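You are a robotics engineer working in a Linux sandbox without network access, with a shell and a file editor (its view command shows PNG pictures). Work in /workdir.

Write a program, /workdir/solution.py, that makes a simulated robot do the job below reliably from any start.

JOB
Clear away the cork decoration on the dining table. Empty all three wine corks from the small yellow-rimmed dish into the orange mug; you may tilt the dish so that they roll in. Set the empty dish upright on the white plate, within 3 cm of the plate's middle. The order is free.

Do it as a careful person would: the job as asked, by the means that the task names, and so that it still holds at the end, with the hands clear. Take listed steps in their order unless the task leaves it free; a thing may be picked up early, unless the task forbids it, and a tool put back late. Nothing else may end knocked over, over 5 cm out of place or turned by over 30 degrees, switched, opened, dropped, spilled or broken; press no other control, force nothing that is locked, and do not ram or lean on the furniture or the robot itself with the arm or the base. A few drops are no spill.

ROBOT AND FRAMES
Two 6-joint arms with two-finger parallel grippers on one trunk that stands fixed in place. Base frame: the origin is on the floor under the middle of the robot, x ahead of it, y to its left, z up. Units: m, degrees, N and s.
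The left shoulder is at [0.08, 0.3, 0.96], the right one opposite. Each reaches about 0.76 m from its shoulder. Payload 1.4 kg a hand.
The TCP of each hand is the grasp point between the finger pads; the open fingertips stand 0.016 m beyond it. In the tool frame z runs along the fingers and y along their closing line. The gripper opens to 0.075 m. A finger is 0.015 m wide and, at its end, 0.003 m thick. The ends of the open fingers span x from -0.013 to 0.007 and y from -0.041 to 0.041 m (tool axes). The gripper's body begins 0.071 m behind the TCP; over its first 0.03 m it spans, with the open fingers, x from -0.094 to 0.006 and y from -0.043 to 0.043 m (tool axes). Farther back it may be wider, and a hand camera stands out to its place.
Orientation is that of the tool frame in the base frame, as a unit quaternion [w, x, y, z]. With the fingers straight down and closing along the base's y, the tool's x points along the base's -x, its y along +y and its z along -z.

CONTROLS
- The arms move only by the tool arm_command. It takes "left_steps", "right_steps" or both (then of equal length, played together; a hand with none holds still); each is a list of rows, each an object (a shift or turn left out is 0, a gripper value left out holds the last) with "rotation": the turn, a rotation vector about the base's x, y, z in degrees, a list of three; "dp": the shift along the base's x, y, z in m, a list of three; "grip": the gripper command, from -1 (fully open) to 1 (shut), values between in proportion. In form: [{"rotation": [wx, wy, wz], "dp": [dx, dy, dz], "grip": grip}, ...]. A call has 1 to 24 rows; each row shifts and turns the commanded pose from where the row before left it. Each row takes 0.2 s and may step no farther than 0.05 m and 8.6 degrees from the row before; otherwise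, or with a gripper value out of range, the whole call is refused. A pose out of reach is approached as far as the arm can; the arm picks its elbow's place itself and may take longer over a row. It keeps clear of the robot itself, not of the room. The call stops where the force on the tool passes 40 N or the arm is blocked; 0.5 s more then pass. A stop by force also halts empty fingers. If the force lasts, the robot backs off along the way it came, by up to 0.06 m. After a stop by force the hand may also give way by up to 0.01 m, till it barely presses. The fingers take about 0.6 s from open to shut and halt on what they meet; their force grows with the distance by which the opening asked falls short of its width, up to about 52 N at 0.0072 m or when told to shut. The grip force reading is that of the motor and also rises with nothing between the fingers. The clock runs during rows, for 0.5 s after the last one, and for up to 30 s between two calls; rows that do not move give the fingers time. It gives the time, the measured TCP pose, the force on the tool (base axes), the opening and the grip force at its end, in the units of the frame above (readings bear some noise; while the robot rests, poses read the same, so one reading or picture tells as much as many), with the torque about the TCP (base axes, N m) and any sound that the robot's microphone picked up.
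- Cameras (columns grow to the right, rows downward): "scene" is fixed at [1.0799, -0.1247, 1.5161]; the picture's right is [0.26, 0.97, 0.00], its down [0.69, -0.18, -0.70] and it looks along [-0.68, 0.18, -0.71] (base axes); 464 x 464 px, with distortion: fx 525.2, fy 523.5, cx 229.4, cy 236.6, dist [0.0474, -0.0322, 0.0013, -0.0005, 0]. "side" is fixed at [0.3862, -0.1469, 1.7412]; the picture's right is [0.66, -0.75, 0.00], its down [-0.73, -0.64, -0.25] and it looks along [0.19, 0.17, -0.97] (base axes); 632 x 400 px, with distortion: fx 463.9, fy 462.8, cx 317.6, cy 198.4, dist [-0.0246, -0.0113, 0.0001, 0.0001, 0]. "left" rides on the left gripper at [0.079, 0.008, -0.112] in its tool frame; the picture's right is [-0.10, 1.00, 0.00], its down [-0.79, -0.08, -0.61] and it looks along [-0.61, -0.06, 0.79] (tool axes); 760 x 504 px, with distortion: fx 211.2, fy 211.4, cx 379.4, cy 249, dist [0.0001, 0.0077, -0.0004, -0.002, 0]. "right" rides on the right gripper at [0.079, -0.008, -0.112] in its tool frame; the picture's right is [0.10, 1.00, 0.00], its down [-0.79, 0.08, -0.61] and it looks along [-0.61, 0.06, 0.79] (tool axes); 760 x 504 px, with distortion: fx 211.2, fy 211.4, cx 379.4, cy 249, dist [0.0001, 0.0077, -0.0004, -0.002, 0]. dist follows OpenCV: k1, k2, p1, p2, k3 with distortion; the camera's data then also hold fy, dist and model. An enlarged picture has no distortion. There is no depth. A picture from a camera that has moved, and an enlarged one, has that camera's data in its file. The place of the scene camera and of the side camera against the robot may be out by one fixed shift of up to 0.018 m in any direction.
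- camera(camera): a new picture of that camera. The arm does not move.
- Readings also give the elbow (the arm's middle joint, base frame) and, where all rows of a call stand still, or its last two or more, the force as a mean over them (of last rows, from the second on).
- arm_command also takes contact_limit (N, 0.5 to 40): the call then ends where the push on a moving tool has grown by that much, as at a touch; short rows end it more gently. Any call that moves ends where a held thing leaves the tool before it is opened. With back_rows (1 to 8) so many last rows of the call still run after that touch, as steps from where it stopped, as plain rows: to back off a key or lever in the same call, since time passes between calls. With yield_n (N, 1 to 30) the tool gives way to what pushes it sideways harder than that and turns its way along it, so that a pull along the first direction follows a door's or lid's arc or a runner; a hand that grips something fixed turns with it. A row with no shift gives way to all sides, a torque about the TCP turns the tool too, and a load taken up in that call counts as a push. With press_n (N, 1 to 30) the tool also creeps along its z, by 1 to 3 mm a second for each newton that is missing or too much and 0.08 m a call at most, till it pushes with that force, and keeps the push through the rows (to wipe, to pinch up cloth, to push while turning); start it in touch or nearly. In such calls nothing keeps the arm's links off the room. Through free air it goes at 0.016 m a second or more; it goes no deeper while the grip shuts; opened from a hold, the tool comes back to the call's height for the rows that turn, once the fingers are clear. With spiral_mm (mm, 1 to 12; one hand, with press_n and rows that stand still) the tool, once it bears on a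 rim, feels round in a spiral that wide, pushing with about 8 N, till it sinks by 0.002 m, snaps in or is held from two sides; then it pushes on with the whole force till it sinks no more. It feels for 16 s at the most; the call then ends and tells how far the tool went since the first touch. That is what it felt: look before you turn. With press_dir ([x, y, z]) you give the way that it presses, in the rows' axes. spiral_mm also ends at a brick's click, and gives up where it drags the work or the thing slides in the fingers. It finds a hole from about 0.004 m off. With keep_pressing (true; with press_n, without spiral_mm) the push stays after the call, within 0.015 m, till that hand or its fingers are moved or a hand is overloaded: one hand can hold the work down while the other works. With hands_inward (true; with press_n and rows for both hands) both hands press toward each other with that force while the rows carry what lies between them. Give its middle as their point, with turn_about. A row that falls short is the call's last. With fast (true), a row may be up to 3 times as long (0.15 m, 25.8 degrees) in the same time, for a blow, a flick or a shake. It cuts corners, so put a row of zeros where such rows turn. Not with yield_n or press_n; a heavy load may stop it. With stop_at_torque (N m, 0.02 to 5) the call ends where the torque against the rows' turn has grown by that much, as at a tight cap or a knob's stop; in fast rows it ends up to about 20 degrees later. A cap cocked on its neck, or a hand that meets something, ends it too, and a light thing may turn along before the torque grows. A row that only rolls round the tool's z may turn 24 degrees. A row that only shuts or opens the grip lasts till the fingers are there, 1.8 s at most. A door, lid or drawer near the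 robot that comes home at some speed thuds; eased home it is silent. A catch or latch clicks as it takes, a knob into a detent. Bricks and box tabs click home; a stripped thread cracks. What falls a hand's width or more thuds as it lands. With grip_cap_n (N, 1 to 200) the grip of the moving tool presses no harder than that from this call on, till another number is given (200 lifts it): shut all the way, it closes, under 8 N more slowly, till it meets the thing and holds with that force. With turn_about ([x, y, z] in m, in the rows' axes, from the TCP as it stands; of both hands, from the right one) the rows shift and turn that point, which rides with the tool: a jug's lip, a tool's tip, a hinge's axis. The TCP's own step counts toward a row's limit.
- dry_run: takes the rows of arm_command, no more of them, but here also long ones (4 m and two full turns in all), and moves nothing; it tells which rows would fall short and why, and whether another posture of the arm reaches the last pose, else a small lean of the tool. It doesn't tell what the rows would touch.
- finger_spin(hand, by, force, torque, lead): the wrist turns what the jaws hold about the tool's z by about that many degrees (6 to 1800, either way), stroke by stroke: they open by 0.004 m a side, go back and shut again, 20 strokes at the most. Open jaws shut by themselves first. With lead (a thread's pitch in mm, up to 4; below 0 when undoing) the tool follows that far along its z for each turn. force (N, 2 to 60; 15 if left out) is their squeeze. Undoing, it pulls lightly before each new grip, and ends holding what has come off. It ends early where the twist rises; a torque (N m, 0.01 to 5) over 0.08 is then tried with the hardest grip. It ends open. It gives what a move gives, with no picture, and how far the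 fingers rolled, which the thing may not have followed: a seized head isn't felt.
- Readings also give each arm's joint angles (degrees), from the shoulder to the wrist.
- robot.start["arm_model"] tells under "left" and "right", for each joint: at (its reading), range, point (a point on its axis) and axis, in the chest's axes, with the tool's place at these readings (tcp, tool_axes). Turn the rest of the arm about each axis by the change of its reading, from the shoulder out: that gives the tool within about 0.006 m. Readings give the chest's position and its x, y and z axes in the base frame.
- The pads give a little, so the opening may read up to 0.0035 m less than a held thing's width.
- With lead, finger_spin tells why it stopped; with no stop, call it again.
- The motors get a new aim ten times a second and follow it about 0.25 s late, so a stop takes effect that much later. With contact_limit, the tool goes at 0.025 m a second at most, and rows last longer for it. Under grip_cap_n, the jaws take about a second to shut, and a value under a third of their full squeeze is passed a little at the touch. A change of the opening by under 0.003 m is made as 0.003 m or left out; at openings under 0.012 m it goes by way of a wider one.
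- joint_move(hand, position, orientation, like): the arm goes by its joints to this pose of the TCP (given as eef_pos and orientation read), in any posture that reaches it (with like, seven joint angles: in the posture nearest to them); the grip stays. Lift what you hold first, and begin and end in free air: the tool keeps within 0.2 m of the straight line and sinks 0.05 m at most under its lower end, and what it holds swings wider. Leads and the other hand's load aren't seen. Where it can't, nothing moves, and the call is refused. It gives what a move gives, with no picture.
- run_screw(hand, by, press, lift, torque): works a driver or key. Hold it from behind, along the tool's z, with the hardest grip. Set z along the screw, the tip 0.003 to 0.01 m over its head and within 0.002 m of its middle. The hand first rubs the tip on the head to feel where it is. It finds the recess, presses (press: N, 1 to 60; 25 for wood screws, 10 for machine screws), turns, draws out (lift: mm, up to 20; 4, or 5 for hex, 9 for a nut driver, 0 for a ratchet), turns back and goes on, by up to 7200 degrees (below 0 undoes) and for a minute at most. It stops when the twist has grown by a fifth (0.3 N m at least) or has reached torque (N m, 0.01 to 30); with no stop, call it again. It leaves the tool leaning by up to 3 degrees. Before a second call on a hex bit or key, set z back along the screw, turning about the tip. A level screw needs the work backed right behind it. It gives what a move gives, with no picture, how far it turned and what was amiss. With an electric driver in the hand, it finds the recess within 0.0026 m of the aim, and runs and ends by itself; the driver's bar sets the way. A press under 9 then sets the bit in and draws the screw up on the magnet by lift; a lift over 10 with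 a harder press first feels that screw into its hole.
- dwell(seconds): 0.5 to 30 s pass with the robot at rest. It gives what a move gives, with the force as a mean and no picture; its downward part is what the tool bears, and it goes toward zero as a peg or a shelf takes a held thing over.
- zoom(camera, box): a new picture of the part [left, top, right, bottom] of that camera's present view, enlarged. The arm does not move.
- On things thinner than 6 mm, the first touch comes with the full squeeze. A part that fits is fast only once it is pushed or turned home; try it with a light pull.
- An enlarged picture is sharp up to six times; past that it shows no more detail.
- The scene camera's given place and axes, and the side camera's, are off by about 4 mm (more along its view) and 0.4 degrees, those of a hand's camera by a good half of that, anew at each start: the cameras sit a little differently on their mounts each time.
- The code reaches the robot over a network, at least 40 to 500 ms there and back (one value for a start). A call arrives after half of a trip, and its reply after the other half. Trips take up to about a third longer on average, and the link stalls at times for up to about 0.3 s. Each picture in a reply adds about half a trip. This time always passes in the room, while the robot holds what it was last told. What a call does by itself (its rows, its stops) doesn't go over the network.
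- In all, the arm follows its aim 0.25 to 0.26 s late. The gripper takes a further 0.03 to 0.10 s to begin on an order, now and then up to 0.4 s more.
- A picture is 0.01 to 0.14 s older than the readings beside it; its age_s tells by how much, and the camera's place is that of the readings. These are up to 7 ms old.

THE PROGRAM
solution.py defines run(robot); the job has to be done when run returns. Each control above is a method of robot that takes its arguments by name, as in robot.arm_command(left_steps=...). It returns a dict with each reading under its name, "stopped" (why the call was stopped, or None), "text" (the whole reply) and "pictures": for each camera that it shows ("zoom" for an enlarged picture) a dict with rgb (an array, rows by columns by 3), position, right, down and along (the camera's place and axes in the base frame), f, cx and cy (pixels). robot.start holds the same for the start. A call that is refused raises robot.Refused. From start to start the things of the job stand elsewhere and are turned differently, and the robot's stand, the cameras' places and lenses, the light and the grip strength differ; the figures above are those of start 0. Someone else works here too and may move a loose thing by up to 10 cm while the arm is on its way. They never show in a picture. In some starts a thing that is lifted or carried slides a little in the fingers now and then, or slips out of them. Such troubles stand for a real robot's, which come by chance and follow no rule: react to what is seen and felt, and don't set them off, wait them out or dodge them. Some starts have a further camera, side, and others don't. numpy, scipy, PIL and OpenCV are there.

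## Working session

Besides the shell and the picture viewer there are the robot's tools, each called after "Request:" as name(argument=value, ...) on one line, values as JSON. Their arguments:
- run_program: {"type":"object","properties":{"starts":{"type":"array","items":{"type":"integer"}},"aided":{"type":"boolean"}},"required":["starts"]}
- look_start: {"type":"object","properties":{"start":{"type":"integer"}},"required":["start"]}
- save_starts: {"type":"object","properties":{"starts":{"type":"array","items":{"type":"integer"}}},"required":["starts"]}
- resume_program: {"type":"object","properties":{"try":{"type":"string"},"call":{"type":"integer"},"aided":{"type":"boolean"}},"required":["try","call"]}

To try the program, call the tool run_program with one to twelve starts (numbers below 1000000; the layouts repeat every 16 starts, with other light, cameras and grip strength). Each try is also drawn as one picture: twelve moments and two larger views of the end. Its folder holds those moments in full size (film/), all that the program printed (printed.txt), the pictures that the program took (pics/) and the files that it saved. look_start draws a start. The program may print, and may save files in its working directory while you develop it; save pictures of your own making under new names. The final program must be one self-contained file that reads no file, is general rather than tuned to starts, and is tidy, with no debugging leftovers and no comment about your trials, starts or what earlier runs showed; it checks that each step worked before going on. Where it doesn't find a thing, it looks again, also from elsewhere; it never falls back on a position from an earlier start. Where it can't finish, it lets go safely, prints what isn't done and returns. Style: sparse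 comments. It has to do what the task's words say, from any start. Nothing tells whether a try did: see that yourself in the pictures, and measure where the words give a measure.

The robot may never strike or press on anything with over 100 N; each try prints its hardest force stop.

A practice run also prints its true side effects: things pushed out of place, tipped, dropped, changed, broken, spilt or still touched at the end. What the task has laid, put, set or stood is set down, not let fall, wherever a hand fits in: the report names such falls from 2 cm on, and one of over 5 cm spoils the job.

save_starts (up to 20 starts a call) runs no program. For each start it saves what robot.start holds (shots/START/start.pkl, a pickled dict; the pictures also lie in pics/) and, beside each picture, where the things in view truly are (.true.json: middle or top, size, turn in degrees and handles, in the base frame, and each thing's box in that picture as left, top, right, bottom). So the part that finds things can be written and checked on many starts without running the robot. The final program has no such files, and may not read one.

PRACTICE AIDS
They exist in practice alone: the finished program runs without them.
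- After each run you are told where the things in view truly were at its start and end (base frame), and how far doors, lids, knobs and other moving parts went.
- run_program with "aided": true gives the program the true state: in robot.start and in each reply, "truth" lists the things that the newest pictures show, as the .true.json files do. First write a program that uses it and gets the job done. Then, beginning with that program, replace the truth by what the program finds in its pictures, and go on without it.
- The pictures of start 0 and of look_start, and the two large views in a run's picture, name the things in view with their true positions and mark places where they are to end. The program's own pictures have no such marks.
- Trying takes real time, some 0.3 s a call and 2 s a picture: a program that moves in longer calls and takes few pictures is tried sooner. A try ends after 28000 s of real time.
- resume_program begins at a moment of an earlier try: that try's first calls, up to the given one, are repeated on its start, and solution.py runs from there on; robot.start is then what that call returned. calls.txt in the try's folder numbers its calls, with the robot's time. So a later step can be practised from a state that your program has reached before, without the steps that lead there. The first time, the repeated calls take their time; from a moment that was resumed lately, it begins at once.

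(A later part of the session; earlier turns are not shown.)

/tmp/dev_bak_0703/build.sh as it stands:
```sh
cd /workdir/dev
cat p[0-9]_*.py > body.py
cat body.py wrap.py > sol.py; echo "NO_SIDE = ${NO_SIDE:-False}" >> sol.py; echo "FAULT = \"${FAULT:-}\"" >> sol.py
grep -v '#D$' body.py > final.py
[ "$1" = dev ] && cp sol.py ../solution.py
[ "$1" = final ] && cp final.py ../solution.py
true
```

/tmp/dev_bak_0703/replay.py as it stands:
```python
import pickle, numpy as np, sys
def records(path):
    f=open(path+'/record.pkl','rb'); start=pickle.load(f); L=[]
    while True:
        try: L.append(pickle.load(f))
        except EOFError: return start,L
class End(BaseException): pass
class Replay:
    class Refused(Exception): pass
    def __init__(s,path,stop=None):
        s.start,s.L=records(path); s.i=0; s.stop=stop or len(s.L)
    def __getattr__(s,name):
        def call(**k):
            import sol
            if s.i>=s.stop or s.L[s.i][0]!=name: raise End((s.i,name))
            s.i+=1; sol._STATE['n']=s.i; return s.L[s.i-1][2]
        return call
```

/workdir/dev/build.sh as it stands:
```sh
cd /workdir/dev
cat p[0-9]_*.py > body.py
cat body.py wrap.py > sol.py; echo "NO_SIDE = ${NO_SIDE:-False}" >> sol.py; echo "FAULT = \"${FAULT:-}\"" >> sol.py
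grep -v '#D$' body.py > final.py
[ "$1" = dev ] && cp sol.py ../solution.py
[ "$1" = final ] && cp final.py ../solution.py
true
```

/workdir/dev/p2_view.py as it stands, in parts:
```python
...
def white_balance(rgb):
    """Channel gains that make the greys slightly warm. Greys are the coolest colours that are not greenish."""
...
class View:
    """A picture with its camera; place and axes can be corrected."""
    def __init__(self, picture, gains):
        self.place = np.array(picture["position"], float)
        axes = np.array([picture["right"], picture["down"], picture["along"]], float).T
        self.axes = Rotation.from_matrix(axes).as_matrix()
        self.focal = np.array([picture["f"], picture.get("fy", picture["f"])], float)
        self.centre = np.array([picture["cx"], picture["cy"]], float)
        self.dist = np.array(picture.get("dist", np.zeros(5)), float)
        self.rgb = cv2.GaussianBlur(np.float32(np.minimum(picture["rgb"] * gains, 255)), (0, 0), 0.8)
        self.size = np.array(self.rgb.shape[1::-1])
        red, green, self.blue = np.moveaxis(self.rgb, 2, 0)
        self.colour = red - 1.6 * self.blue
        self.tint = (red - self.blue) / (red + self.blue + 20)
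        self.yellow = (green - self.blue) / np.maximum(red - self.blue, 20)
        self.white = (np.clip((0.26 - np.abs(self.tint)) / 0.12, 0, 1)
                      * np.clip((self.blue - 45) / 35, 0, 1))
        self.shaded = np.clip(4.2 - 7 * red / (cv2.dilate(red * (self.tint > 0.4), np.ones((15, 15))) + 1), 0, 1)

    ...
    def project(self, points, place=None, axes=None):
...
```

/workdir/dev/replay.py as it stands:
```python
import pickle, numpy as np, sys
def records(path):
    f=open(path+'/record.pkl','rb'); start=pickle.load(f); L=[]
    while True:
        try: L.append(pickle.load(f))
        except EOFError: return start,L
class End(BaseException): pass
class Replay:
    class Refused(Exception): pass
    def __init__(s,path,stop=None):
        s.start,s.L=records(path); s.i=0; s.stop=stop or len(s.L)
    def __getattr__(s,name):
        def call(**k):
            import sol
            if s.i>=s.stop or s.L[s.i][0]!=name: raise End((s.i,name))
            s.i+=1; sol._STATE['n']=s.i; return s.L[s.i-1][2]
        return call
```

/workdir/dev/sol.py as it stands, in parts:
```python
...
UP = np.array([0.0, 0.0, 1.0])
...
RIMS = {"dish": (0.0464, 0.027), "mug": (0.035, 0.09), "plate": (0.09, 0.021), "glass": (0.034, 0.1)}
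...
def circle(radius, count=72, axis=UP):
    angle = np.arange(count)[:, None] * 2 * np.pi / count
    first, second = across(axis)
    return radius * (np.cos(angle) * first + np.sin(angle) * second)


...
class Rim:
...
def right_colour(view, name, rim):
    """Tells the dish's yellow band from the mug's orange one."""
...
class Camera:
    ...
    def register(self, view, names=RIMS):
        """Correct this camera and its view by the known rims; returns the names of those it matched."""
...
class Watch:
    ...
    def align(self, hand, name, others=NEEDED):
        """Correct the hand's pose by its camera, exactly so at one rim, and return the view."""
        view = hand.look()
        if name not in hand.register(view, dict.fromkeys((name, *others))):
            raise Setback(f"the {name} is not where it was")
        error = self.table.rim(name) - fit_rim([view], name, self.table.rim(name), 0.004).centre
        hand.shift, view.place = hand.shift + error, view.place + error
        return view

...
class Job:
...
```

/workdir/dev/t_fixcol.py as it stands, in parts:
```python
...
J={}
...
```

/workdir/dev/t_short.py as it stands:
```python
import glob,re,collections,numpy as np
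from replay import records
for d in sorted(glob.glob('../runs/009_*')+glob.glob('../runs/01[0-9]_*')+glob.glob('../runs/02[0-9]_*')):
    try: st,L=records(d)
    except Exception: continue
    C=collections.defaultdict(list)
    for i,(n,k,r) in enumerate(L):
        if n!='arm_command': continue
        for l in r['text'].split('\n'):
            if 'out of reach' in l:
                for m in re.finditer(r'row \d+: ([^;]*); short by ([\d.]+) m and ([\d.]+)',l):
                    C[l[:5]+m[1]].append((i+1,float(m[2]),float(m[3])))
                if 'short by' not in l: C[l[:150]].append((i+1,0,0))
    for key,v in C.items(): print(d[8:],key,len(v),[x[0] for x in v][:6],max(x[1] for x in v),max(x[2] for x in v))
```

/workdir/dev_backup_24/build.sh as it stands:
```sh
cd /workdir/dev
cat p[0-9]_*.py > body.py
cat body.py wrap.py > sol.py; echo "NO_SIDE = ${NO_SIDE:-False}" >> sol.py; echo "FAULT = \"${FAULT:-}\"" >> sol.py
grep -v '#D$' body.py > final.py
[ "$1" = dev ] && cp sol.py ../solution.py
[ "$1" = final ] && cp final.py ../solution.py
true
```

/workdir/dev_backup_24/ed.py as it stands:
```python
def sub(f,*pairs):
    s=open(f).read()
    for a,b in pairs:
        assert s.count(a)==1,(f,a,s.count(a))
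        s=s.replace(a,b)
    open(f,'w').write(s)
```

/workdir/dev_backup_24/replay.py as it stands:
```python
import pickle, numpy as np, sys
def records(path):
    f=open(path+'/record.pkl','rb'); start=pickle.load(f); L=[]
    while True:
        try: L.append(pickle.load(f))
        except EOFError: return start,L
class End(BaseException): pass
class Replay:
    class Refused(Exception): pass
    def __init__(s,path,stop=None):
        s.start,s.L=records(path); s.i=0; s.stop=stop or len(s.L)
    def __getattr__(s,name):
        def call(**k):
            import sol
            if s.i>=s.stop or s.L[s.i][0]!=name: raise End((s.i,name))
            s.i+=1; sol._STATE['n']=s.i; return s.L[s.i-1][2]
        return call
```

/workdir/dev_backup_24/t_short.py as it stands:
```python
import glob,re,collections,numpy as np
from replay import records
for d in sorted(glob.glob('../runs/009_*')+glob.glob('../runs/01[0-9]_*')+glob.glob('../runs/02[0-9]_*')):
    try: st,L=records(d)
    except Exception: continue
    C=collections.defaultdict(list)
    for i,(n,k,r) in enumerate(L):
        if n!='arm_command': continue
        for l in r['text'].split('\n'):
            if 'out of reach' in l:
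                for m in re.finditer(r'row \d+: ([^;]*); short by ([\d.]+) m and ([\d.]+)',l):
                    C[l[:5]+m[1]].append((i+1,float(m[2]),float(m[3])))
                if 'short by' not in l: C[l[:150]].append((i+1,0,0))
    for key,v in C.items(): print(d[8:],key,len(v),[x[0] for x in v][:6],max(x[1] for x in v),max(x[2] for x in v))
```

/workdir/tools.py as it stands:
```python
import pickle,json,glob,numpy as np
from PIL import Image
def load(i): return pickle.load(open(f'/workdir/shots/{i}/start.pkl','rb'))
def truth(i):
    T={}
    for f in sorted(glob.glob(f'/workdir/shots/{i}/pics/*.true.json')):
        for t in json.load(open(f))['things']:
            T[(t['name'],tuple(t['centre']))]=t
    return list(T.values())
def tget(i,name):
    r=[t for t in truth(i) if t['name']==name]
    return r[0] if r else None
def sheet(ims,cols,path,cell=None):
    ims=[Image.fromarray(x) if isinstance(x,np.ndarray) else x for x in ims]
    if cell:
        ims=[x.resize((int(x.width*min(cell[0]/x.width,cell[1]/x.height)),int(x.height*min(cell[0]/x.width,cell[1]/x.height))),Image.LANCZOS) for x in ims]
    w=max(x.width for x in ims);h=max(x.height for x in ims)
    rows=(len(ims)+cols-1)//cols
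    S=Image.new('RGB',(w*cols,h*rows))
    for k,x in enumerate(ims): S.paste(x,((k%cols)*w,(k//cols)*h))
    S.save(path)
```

```bash
cd /workdir/dev && python3 - <<'E'
from ed import sub
sub('p2_view.py',
('''        self.rgb = cv2.GaussianBlur(np.float32(np.minimum(picture["rgb"] * gains, 255)), (0, 0), 0.8)
''','''        raw = np.asarray(picture["rgb"], np.float32)
        balanced = np.clip(raw * np.float32(gains), 255 - 4 * (255 - raw), 255)  # Overexposed channels stay full.
        self.rgb = cv2.GaussianBlur(balanced, (0, 0), 0.8)
'''))
E
sh build.sh x; export OMP_NUM_THREADS=1; python3 t_fixcol.py 2>&1 | tail -30;  python3 t_dish.py on | head -5; python3 t_first2.py
```

```text
scene dish 85
[[0.504 0.542 0.597 0.    0.472 0.5   0.637 0.   ]
 [0.585 0.577 0.622 0.001 0.611 0.591 0.665 0.   ]
 [0.701 0.722 0.719 0.006 0.709 0.736 0.72  0.005]
 [0.851 0.903 0.781 0.017 0.866 0.903 0.769 0.014]
 [0.87  0.917 0.9   0.046 0.878 0.917 0.787 0.044]]
scene mug 85
[[0.722 0.708 0.417 0.    0.838 0.708 0.423 0.   ]
 [0.813 0.757 0.43  0.    0.884 0.772 0.441 0.001]
 [0.963 0.972 0.503 0.005 0.969 0.986 0.509 0.004]
 [0.997 1.    0.579 0.02  0.998 1.    0.6   0.019]
 [1.    1.    0.626 0.023 1.    1.    0.678 0.052]]
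side dish 71
[[0.618 0.653 0.588 0.    0.633 0.611 0.65  0.   ]
 [0.696 0.683 0.634 0.001 0.738 0.688 0.657 0.   ]
 [0.865 0.889 0.704 0.01  0.856 0.889 0.689 0.011]
 [0.9   0.915 0.777 0.023 0.898 0.903 0.73  0.025]
 [0.911 0.917 0.837 0.026 0.902 0.903 0.765 0.03 ]]
side mug 71
[[0.579 0.861 0.4   0.    0.813 0.819 0.405 0.   ]
 [0.874 0.892 0.414 0.    0.885 0.918 0.422 0.001]
 [0.983 1.    0.482 0.008 0.98  1.    0.486 0.009]
 [0.999 1.    0.539 0.024 0.998 1.    0.55  0.025]
 [0.999 1.    0.579 0.028 0.999 1.    0.598 0.031]]
dish 1 202 fail 3 share [0.64 0.68 0.72 0.85] yellow [0.63 0.64 0.67 0.71 0.76 0.78 0.82]
mug 1 157 fail 0 share [0.59 0.67 0.72 0.76] yellow [0.39 0.39 0.41 0.44 0.48 0.5  0.52]
mug 2 152 fail 0 share [0.51 0.54 0.6  0.65] yellow [0.37 0.38 0.39 0.41 0.45 0.48 0.5 ]
diff rms [0.25 0.27 0.23] max [2.6 4.9 2.5]
dish 014_start61 141 1 0.36 0 [ 1.3  5.6 -3.2]
(1, 1, 1) 72 missing [] glass 67 far []
(1.12, 1, 0.89) 72 missing [] glass 67 far []
(0.89, 1, 1.12) 72 missing [(15, 'scene', 'dish')] glass 67 far []
(1.1, 1, 1.1) 72 missing [(15, 'scene', 'dish')] glass 67 far []
(0.9, 1, 0.9) 72 missing [] glass 67 far []
```

```bash
cd /workdir/dev && OMP_NUM_THREADS=1 python3 - <<'E'
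from t_fixcol import *
with Pool(2) as p: res=sum(p.map(one,list(J)),[])
np.set_printoptions(precision=3,suppress=True,linewidth=200)
bad=[r for r in res if r[3][7]>0.028 or r[2]=='mug' and r[3][6]>0.6 or r[3][5]<0.6]
ims=[]
for s,cam,name,row in bad:
    P,foot=J[s]; g=white_balance(P[cam]['rgb']); print(s,cam,name,row,g)
    v=View(P[cam],g); u=v.project(foot[name]+RIMS[name][1]*UP).astype(int)
    ims.append(np.uint8(v.rgb[max(u[1]-45,0):u[1]+45,max(u[0]-45,0):u[0]+45]))
sheet(ims,6,'../pics/a.png',(270,270))
E
```

```text
41 scene dish [0.577 0.583 0.718 0.016 0.577 0.583 0.765 0.015] [0.958 1.    0.975]
46 scene mug [0.804 0.764 0.586 0.014 0.904 0.861 0.602 0.008] [1.03  1.    0.926]
48 scene dish [0.615 0.583 0.661 0.046 0.613 0.597 0.706 0.044] [0.959 1.    0.998]
48 scene mug [0.848 0.708 0.626 0.014 0.838 0.847 0.678 0.052] [0.959 1.    0.998]
53 side mug [0.932 1.    0.482 0.028 0.886 1.    0.475 0.03 ] [1.019 1.    0.98 ]
59 scene dish [0.61  0.542 0.761 0.017 0.64  0.5   0.743 0.015] [1.074 1.    0.919]
6 scene mug [0.926 0.889 0.565 0.014 0.931 0.833 0.612 0.016] [0.919 1.    1.046]
15 scene dish [0.508 0.542 0.731 0.004 0.472 0.514 0.668 0.005] [1.067 1.    0.957]
115 side dish [0.715 0.681 0.643 0.01  0.773 0.819 0.662 0.03 ] [0.951 1.    1.042]
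116 side mug [0.955 0.986 0.523 0.022 0.94  0.958 0.523 0.031] [0.977 1.    1.046]
```

View /workdir/pics/a.png

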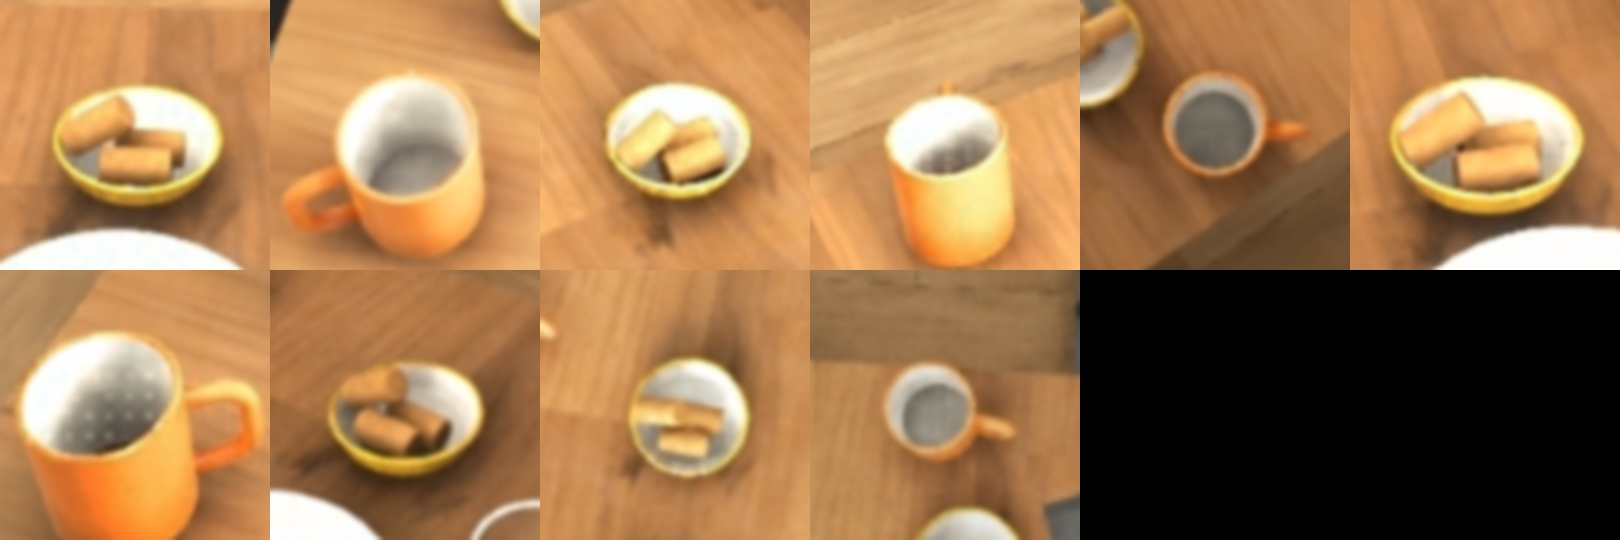

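```bash
cd /workdir/dev && sh build.sh dev && grep -n "NO_SIDE =\|^FAULT =" ../solution.py
```

```text
1629:FAULT = None
1673:NO_SIDE = False
1674:FAULT = ""
```

Request:
run_program(starts=[1506,49,48,111,71,119])

```text
start 1506: the program ran to its end; ended at 318 s after 304 calls; force stops 0; side effects: none; picture: runs/020_start1506/film.png
truly, at the start (base frame, m): wine cork middle [0.475, 0.061, 0.768], turned 43.0 degrees; mug middle [0.549, -0.044, 0.795], turned -157.0 degrees; wine cork middle [0.498, 0.039, 0.786], turned 53.0 degrees; wine cork middle [0.496, 0.071, 0.772], turned 43.0 degrees; small dish middle [0.481, 0.057, 0.765], turned 45.0 degrees; side plate middle [0.653, 0.235, 0.762], turned 127.0 degrees; tumbler middle [0.449, 0.258, 0.8], turned 45.0 degrees; spoon middle [0.385, 0.372, 0.752], turned -135.0 degrees
truly, at the end (base frame, m): wine cork middle [0.557, -0.038, 0.767], turned 8.0 degrees; mug middle [0.549, -0.044, 0.795], turned -157.0 degrees; wine cork middle [0.58, -0.035, 0.767], turned 8.0 degrees; wine cork middle [0.575, -0.036, 0.79], turned -20.0 degrees; small dish middle [0.656, 0.235, 0.77], turned 27.0 degrees; side plate middle [0.653, 0.235, 0.762], turned 127.0 degrees; tumbler middle [0.449, 0.258, 0.8], turned 45.0 degrees; spoon middle [0.385, 0.372, 0.752], turned -135.0 degrees; dinner plate middle [0.502, 0.488, 0.762], turned 45.0 degrees
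truly, parts that move: nutcracker lever turns from 0 (shut) to 60 (open) degrees: 0.1 at the start, 0.1 to 0.1 on the way, 0.1 at the end
Setback: the dish is not where it was

start 49: the program ran to its end; ended at 224 s after 205 calls; force stops 0; side effects: none; picture: runs/020_start49/film.png
truly, at the start (base frame, m): wine cork middle [0.475, 0.06, 0.768], turned 43.0 degrees; mug middle [0.498, -0.113, 0.795], turned 156.0 degrees; wine cork middle [0.498, 0.039, 0.786], turned 53.0 degrees; wine cork middle [0.496, 0.071, 0.772], turned 43.0 degrees; small dish middle [0.481, 0.056, 0.765], turned 45.0 degrees; side plate middle [0.588, 0.197, 0.762], turned 48.0 degrees; tumbler middle [0.449, 0.258, 0.8], turned 45.0 degrees; spoon middle [0.385, 0.372, 0.752], turned -135.0 degrees
truly, at the end (base frame, m): wine cork middle [0.5, -0.126, 0.779], turned 69.0 degrees; mug middle [0.498, -0.113, 0.795], turned 156.0 degrees; wine cork middle [0.521, -0.113, 0.767], turned -5.0 degrees; wine cork middle [0.526, -0.111, 0.79], turned 39.0 degrees; small dish middle [0.591, 0.198, 0.77], turned 50.0 degrees; side plate middle [0.588, 0.197, 0.762], turned 48.0 degrees; tumbler middle [0.449, 0.258, 0.8], turned 45.0 degrees; spoon middle [0.385, 0.372, 0.752], turned -135.0 degrees; dinner plate middle [0.502, 0.488, 0.762], turned 45.0 degrees
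truly, parts that move: nutcracker lever turns from 0 (shut) to 60 (open) degrees: 0.1 at the start, 0.1 to 0.1 on the way, 0.1 at the end

start 48: the program ran to its end; ended at 331 s after 217 calls; force stops 0; side effects: none; picture: runs/020_start48/film.png
truly, at the start (base frame, m): wine cork middle [0.51, 0.025, 0.768], turned 43.0 degrees; mug middle [0.595, -0.195, 0.795], turned -156.0 degrees; wine cork middle [0.533, 0.004, 0.786], turned 53.0 degrees; wine cork middle [0.531, 0.035, 0.772], turned 43.0 degrees; small dish middle [0.516, 0.021, 0.765], turned 45.0 degrees; side plate middle [0.699, 0.166, 0.762], turned 45.0 degrees; tumbler middle [0.484, 0.223, 0.8], turned 45.0 degrees; spoon middle [0.42, 0.336, 0.752], turned -135.0 degrees
truly, at the end (base frame, m): wine cork middle [0.626, -0.185, 0.789], turned -160.0 degrees; mug middle [0.595, -0.195, 0.795], turned -156.0 degrees; wine cork middle [0.604, -0.202, 0.777], turned -3.0 degrees; wine cork middle [0.621, -0.187, 0.767], turned 30.0 degrees; small dish middle [0.702, 0.167, 0.77], turned 28.0 degrees; side plate middle [0.699, 0.166, 0.762], turned 45.0 degrees; tumbler middle [0.484, 0.223, 0.8], turned 45.0 degrees; spoon middle [0.42, 0.336, 0.752], turned -135.0 degrees; dinner plate middle [0.537, 0.452, 0.762], turned 45.0 degrees
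truly, parts that move: nutcracker lever turns from 0 (shut) to 60 (open) degrees: 0.1 at the start, 0.1 to 0.1 on the way, 0.1 at the end

start 111: the program ran to its end; ended at 246 s after 204 calls; force stops 0; side effects: none; picture: runs/020_start111/film.png
truly, at the start (base frame, m): wine cork middle [0.439, 0.096, 0.768], turned 43.0 degrees; mug middle [0.551, -0.109, 0.795], turned 175.0 degrees; wine cork middle [0.463, 0.075, 0.786], turned 53.0 degrees; wine cork middle [0.461, 0.106, 0.772], turned 43.0 degrees; small dish middle [0.446, 0.092, 0.765], turned 45.0 degrees; side plate middle [0.566, 0.225, 0.762], turned -34.0 degrees; tumbler middle [0.414, 0.293, 0.8], turned 45.0 degrees; spoon middle [0.349, 0.407, 0.752], turned -135.0 degrees
truly, at the end (base frame, m): wine cork middle [0.554, -0.103, 0.79], turned -25.0 degrees; mug middle [0.551, -0.109, 0.795], turned 175.0 degrees; wine cork middle [0.575, -0.124, 0.767], turned 109.0 degrees; wine cork middle [0.575, -0.098, 0.776], turned 84.0 degrees; small dish middle [0.567, 0.227, 0.77], turned 40.0 degrees; side plate middle [0.566, 0.225, 0.762], turned -34.0 degrees; tumbler middle [0.414, 0.293, 0.8], turned 45.0 degrees; spoon middle [0.349, 0.407, 0.752], turned -135.0 degrees; dinner plate middle [0.467, 0.523, 0.762], turned 45.0 degrees; nutcracker lever middle [0.809, 0.139, 0.925], turned to 0.1 degrees (shut 0.0, open 60.0)
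truly, parts that move: nutcracker lever turns from 0 (shut) to 60 (open) degrees: 0.1 at the start, 0.1 to 0.1 on the way, 0.1 at the end

start 71: the program ran to its end; ended at 321 s after 235 calls; force stops 0; side effects: none; picture: runs/020_start71/film.png
truly, at the start (base frame, m): wine cork middle [0.51, 0.096, 0.768], turned 43.0 degrees; mug middle [0.487, -0.044, 0.795], turned -55.0 degrees; wine cork middle [0.533, 0.075, 0.786], turned 53.0 degrees; wine cork middle [0.531, 0.106, 0.772], turned 43.0 degrees; small dish middle [0.516, 0.092, 0.765], turned 45.0 degrees; side plate middle [0.652, 0.253, 0.762], turned 134.0 degrees; tumbler middle [0.484, 0.293, 0.8], turned 45.0 degrees; spoon middle [0.42, 0.407, 0.752], turned -135.0 degrees
truly, at the end (base frame, m): wine cork middle [0.466, -0.031, 0.789], turned -18.0 degrees; mug middle [0.487, -0.044, 0.795], turned -55.0 degrees; wine cork middle [0.469, -0.024, 0.767], turned 46.0 degrees; wine cork middle [0.491, -0.023, 0.785], turned 18.0 degrees; small dish middle [0.652, 0.253, 0.77], turned 53.0 degrees; side plate middle [0.652, 0.253, 0.762], turned 134.0 degrees; tumbler middle [0.484, 0.293, 0.8], turned 45.0 degrees; spoon middle [0.42, 0.407, 0.752], turned -135.0 degrees; dinner plate middle [0.537, 0.523, 0.762], turned 45.0 degrees
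truly, parts that move: nutcracker lever turns from 0 (shut) to 60 (open) degrees: 0.1 at the start, 0.1 to 0.1 on the way, 0.1 at the end

start 119: the program ran to its end; ended at 253 s after 234 calls; force stops 0; side effects: none; picture: runs/020_start119/film.png
truly, at the start (base frame, m): wine cork middle [0.51, 0.096, 0.768], turned 43.0 degrees; mug middle [0.487, -0.044, 0.795], turned -55.0 degrees; wine cork middle [0.533, 0.075, 0.786], turned 53.0 degrees; wine cork middle [0.531, 0.106, 0.772], turned 43.0 degrees; small dish middle [0.516, 0.092, 0.765], turned 45.0 degrees; side plate middle [0.652, 0.253, 0.762], turned 134.0 degrees; tumbler middle [0.484, 0.293, 0.8], turned 45.0 degrees; spoon middle [0.42, 0.407, 0.752], turned -135.0 degrees
truly, at the end (base frame, m): wine cork middle [0.459, -0.041, 0.777], turned 30.0 degrees; mug middle [0.487, -0.044, 0.795], turned -55.0 degrees; wine cork middle [0.481, -0.016, 0.767], turned -110.0 degrees; wine cork middle [0.482, -0.036, 0.78], turned 6.0 degrees; small dish middle [0.653, 0.255, 0.77], turned 37.0 degrees; side plate middle [0.652, 0.253, 0.762], turned 134.0 degrees; tumbler middle [0.484, 0.293, 0.8], turned 45.0 degrees; spoon middle [0.42, 0.407, 0.752], turned -135.0 degrees; dinner plate middle [0.537, 0.523, 0.762], turned 45.0 degrees
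truly, parts that move: nutcracker lever turns from 0 (shut) to 60 (open) degrees: 0.1 at the start, 0.1 to 0.1 on the way, 0.1 at the end
Setback: the dish has moved
```

```bash
cd /workdir/dev && python3 t_short.py | grep 020_; for r in 1506 119; do echo == $r; grep -v "^[0-9]*   " ../runs/020_start$r/log.txt | grep -B7 -A9 SETBACK | cut -c1-170; done; grep -h "cpu\|DONE" ../runs/020_*/log.txt; grep -c . ../runs/020_start1506/log.txt;  grep "plan\|shut\|strays" ../runs/020_start1506/log.txt | cut -c1-130
```

```text
== 1506
131 register right [-1.5 -0.2858 -2.5] [-1.6 -7.6 -3.0] {dish:0.99 mug:1.00 plate:0.71}
132 register left [1.9 -2.6 -3.9] [-2.1 -3.2 4.0] {dish:0.99 mug:0.96 plate:0.96}
132 observe (dish mug plate glass) 1
136 corks 4 0.0095 (([0.4933 0.0565 0.7645] [-0.6740 0.7381 0.0297]))
136 plan right -5.5 [0.4914 0.0549 0.7711] 0.0390 [44.5 58.7 54.9 46.5 1.7 -87.5]
142 register right [-1.9 -0.3087 -2.3] [3.4 -12.2 -8.2] {dish:0.99 mug:0.46}
150 register right [-2.7 -1.17 -2.2] [3.4 -11.9 -3.0] {plate:1.00}
150 SETBACK the dish is not where it was
161 locate scene dish [0.4830 0.0466 0.7469]
163 register right [-1.6 -0.1336 -2.4] [-0.3723 -8.0 -2.3] {dish:1.00 mug:1.00 plate:0.62}
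164 register left [1.9 -2.7 -3.7] [-2.6 -3.2 3.6] {dish:1.00 mug:0.96 plate:0.96}
164 observe (dish mug plate glass) 1
168 corks 4 0.0073 (([0.4933 0.0567 0.7645] [-0.6756 0.7367 0.0287]))
168 plan left -4.5 [0.4922 0.0584 0.7712] 0.0390 [-28.2 56.2 55.4 53.6 7.8 17.8]
174 register left [0.2987 -2.8 -4.0] [2.3 -6.9 0.7318] {dish:0.96 mug:0.82 plate:0.60}
183 register left [0.5937 -2.4 -4.4] [2.2 -8.1 0.0173] {dish:0.76 plate:0.49}
192 shut 0.0220
== 119
125 register left [-0.6113 2.4 -1.25] [-7.1 2.7 -8.0] {dish:0.93 mug:0.97 plate:0.89}
125 observe (dish mug plate glass) 1
129 corks 4 0.0000 ()
129 strays 0 False
129 plan dish left -0.5611 [0.4668 0.1150 0.7733] [-16.4 36.8 99.1 19.0 7.1 -75.2]
135 register left [0.0960 2.8 -0.4524] [-11.1 2.9 -6.5] {dish:1.00 mug:0.49 plate:0.40}
142 moved scene dish [0.5058 0.0900 0.7739] [0.4519 0.1521 0.7771]
142 SETBACK the dish has moved
153 locate scene dish [0.4519 0.1545 0.7469]
155 register right [-0.5327 3.4 -4.0] [-14.8 -3.7 -7.4] {dish:0.99 mug:1.00 plate:0.94}
156 register left [-1.19 1.50 -0.8475] [-12.3 3.6 -12.0] {dish:1.00 mug:0.89 plate:0.79}
156 observe (dish mug plate glass) 1
160 corks 4 0.0000 ()
160 strays 0 False
160 plan dish left -0.5611 [0.4062 0.1467 0.7733] [-36.5 32.3 106.5 22.5 -18.4 46.9]
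166 register left [0.5059 2.1 -0.8051] [-6.8 5.9 -8.1] {plate:0.74 dish:1.00}
174 register left [0.6416 2.1 -0.8676] [-6.2 6.4 -8.0] {dish:0.93 plate:0.57}
204 DONE 3 True
204 cpu 30.7
234 DONE 3 True
234 cpu 36.7
304 DONE 3 True
304 cpu 32.1
217 DONE 3 True
217 cpu 26.0
205 DONE 3 True
205 cpu 29.4
235 DONE 3 True
235 cpu 30.4
328
15 plan right -1.17 [0.4982 0.0283 0.7890] 0.0390 [41.9 55.3 56.6 48.2 1.7 -79.6]
37 shut 0.0220
77 plan right -5.7 [0.4702 0.0424 0.7729] 0.0560 [38.9 56.5 56.1 42.5 -3.3 -0.8412]
99 shut 0.0418
136 plan right -5.5 [0.4914 0.0549 0.7711] 0.0390 [44.5 58.7 54.9 46.5 1.7 -87.5]
168 plan left -4.5 [0.4922 0.0584 0.7712] 0.0390 [-28.2 56.2 55.4 53.6 7.8 17.8]
192 shut 0.0220
231 strays 0 False
231 plan dish left -0.5611 [0.4364 0.0439 0.7733] [-44.9 46.5 79.6 37.2 -20.1 41.3]
253 shut 0.0065
304 strays 0 False
```

```bash
cd /workdir/dev && cat > t_one.py <<'E'
import sol; from sol import *; from replay import *
from PIL import Image
sol.log=lambda *a: None
run,N=sys.argv[1],int(sys.argv[2])
_seek=sol.seek_rim; _edges=sol.rim_edges; marks=[]
def seek(view,name,guess,span):
    c,s=_seek(view,name,guess,span)
    if sol._STATE['n']==N:
        print(name,'span %.3f score %.2f'%(span,s),((c-guess)*1000).round(1),right_colour(view,name,Rim(c,UP)))
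        if name=='dish' and not marks:
            im=cv2.resize(np.uint8(view.rgb),None,fx=3,fy=3); marks.append(im)
            for pts,col in ((view.project(guess+circle(0.0464)),(0,0,255)),(view.project(c+circle(0.0464)),(0,255,0))):
                for u in pts: cv2.circle(im,tuple(int(x) for x in u*3+1),2,col,-1)
            w=cv2.resize(np.uint8(view.white*255),None,fx=3,fy=3); u=(view.project(c)*3).astype(int)
            sl=np.s_[max(u[1]-300,0):u[1]+300,max(u[0]-350,0):u[0]+350]
            Image.fromarray(np.hstack([im[sl],np.dstack([w[sl]]*3)])).save('../pics/a.png')
    return c,s
def edges(view,name,outline,reach):
    r=_edges(view,name,outline,reach)
    if sol._STATE['n']==N and name=='dish': print('   edges',reach,r[2].sum())
    return r
sol.seek_rim=seek; sol.rim_edges=edges
try: Job(Replay('../runs/'+run,N)).run()
except End as e: pass
E
python3 t_one.py 020_start1506 150
```

```text
dish span 0.020 score 0.89 [ 2.2 -0.9 -0.9] True
   edges 5.285974737922224 64
   edges 3.9644810534416686 63
   edges 2.0 63
plate span 0.023 score 0.89 [-3.6 -2.8 -8.3] True
plate span 0.030 score 0.70 [-1.2 -1.8 -4.4] True
dish span 0.016 score 0.87 [ 2.6 -2.2  7.9] True
   edges 5.147321468878829 63
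   edges 3.8604911016591212 63
   edges 2.0 63
plate span 0.030 score 0.70 [-1.2 -1.8 -4.4] True
dish span 0.016 score 0.87 [ 2.6 -2.2  7.9] True
   edges 5.147321468878829 63
   edges 3.8604911016591212 63
   edges 2.0 63
Setback: the dish is not where it was
```

View /workdir/pics/a.png

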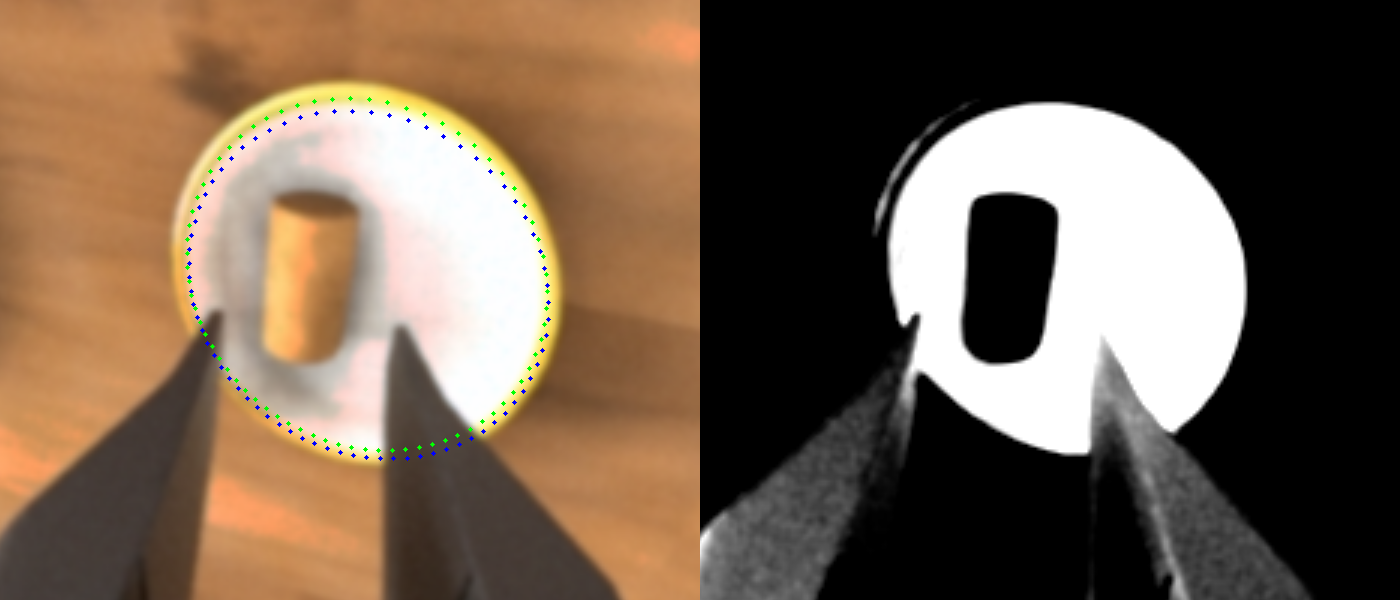

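```bash
cd /workdir/dev && python3 - <<'E'
from ed import sub
sub('p6_job.py',
('''        if name not in hand.register(view, dict.fromkeys((name, *others))):
''','''        if name not in hand.register(view, dict.fromkeys((name, *others))) and not hand.register(view, [name]):
'''))
E
sh build.sh x; python3 - <<'E'
import sol; from sol import *; from replay import *
_l=sol.log
sol.log=lambda *a: _l(*a) if sol._STATE['n']>=150 else None
try: Job(Replay('../runs/020_start1506',151)).run()
except End as e: pass
E
grep -l "not where it was" ../runs/01[4-9]_*/printed.txt | xargs grep -c "not where"; cat ../runs/01[78]_*/printed.txt | sort | uniq -c
```

```text
150 register right [-2.7 -1.17 -2.2] [3.4 -11.9 -3.0] {plate:1.00}
150 register right [-3.9 -0.3386 -2.1] [1.7 -11.2 -6.5] {dish:0.86}
151   go right [0.4750 0.0442 0.8009] off [-9.7 -5.2 6.2] [-2.5 0.5669 -0.1021]
../runs/016_start72/printed.txt:1
../runs/017_start210/printed.txt:1
../runs/018_start1506/printed.txt:7
../runs/019_start1506/printed.txt:8
      8 Setback: the dish is not where it was
      1 Setback: the fingers missed their hold
      1 Setback: the mug has moved
```

```bash
cd /workdir/dev && sh build.sh final && cd .. && python3 -m py_compile solution.py && (python3 -m pyflakes solution.py 2>/dev/null || true); awk 'length>120' solution.py | wc -l; grep -n "#D\|log(\|pickle\|open(\"" solution.py; grep -n "#" solution.py; wc -l solution.py; md5sum solution.py; diff dev/final_24of24.py solution.py
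```

```text
0
550:        light = np.log(cv2.GaussianBlur(view.rgb[..., 1], (0, 0), max(width, 0.3)) + 10)
16:# Radius and height of the circle where each thing's white face ends.
19:# Faces of the dish and the plate: distance from the axis, height over the table.
66:# ---------------------------------------------------------------- pictures
89:        balanced = np.clip(raw * np.float32(gains), 255 - 4 * (255 - raw), 255)  # Overexposed channels stay full.
326:# ---------------------------------------------------------------- corks
601:# ---------------------------------------------------------------- shapes and reach
702:# Sections of a finger in the tool frame: z, x from, x to, thickness.
789:# ---------------------------------------------------------------- plans
997:# ---------------------------------------------------------------- cameras and hands
1161:# ---------------------------------------------------------------- looking
1339:# ---------------------------------------------------------------- the job
1562 solution.py
87edd9382528204a8f1d2270ef92503d  solution.py
67a68,77
> def white_balance(rgb):
>     """Channel gains that make the greys slightly warm. Greys are the coolest colours that are not greenish."""
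>     pixels = cv2.blur(np.asarray(rgb, np.float32), (5, 5))[::3, ::3].reshape(-1, 3)
>     pixels = pixels[(pixels.min(1) > 25) & (pixels.max(1) < 235)]
>     hues = pixels / pixels[:, 1:2]
>     hues = hues[hues.prod(1) > 0.72]
>     warmth = hues[:, 0] / hues[:, 2]
>     return [1.04, 1, 0.96] / np.median(hues[warmth < 1.35 * np.percentile(warmth, 10)], 0)
> 
> 
71c81
<     def __init__(self, picture):
---
>     def __init__(self, picture, gains):
78c88,90
<         self.rgb = cv2.GaussianBlur(np.asarray(picture["rgb"], np.float32), (0, 0), 0.8)
---
>         raw = np.asarray(picture["rgb"], np.float32)
>         balanced = np.clip(raw * np.float32(gains), 255 - 4 * (255 - raw), 255)  # Overexposed channels stay full.
>         self.rgb = cv2.GaussianBlur(balanced, (0, 0), 0.8)
824,825c836,837
< def novelty(places, axes, tried):
<     """A deduction for poses like ones that have failed."""
---
> def novelty(hand, places, axes, tried):
>     """A deduction for a hand that has failed, the more so in a like pose."""
828c840,841
<         marks -= 3 * (norm(places - plan.place) < 0.012) * (np.einsum("nij,ij->n", axes, plan.axes) > 2.75)
---
>         alike = (norm(places - plan.place) < 0.012) & (np.einsum("nij,ij->n", axes, plan.axes) > 2.75)
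>         marks -= (plan.hand is hand) + 3 * alike
864c877
<         score += sight_score(table, way[3], axes, cork.centre + 0.01 * UP) + novelty(places, axes, tried)
---
>         score += sight_score(table, way[3], axes, cork.centre + 0.01 * UP) + novelty(hand, places, axes, tried)
898c911
<     score += novelty(places, axes, tried) - 0.006 * np.abs(roll - hand.joints()[5])
---
>     score += novelty(hand, places, axes, tried) - 0.006 * np.abs(roll - hand.joints()[5])
956c969
<     score += sight_score(table, way[3], axes, table.rim("dish")) + novelty(places, axes, tried)
---
>     score += sight_score(table, way[3], axes, table.rim("dish")) + novelty(hand, places, axes, tried)
995a1009
>         self.gains = white_balance(robot.start["pictures"][name]["rgb"])
1004c1018
<         view = View(picture)
---
>         view = View(picture, self.gains)
1100a1115,1116
>         if norm(self.place - place) > 0.02:
>             raise Setback(f"the {self.name} hand has fallen short")
1148a1165
> ASIDE = (-12, 0.34)
1305c1322
<         if name not in hand.register(view, dict.fromkeys((name, *others))):
---
>         if name not in hand.register(view, dict.fromkeys((name, *others))) and not hand.register(view, [name]):
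1362a1380,1382
>         for idle in self.hands:
>             if idle is not hand:
>                 idle.park(*ASIDE)
```

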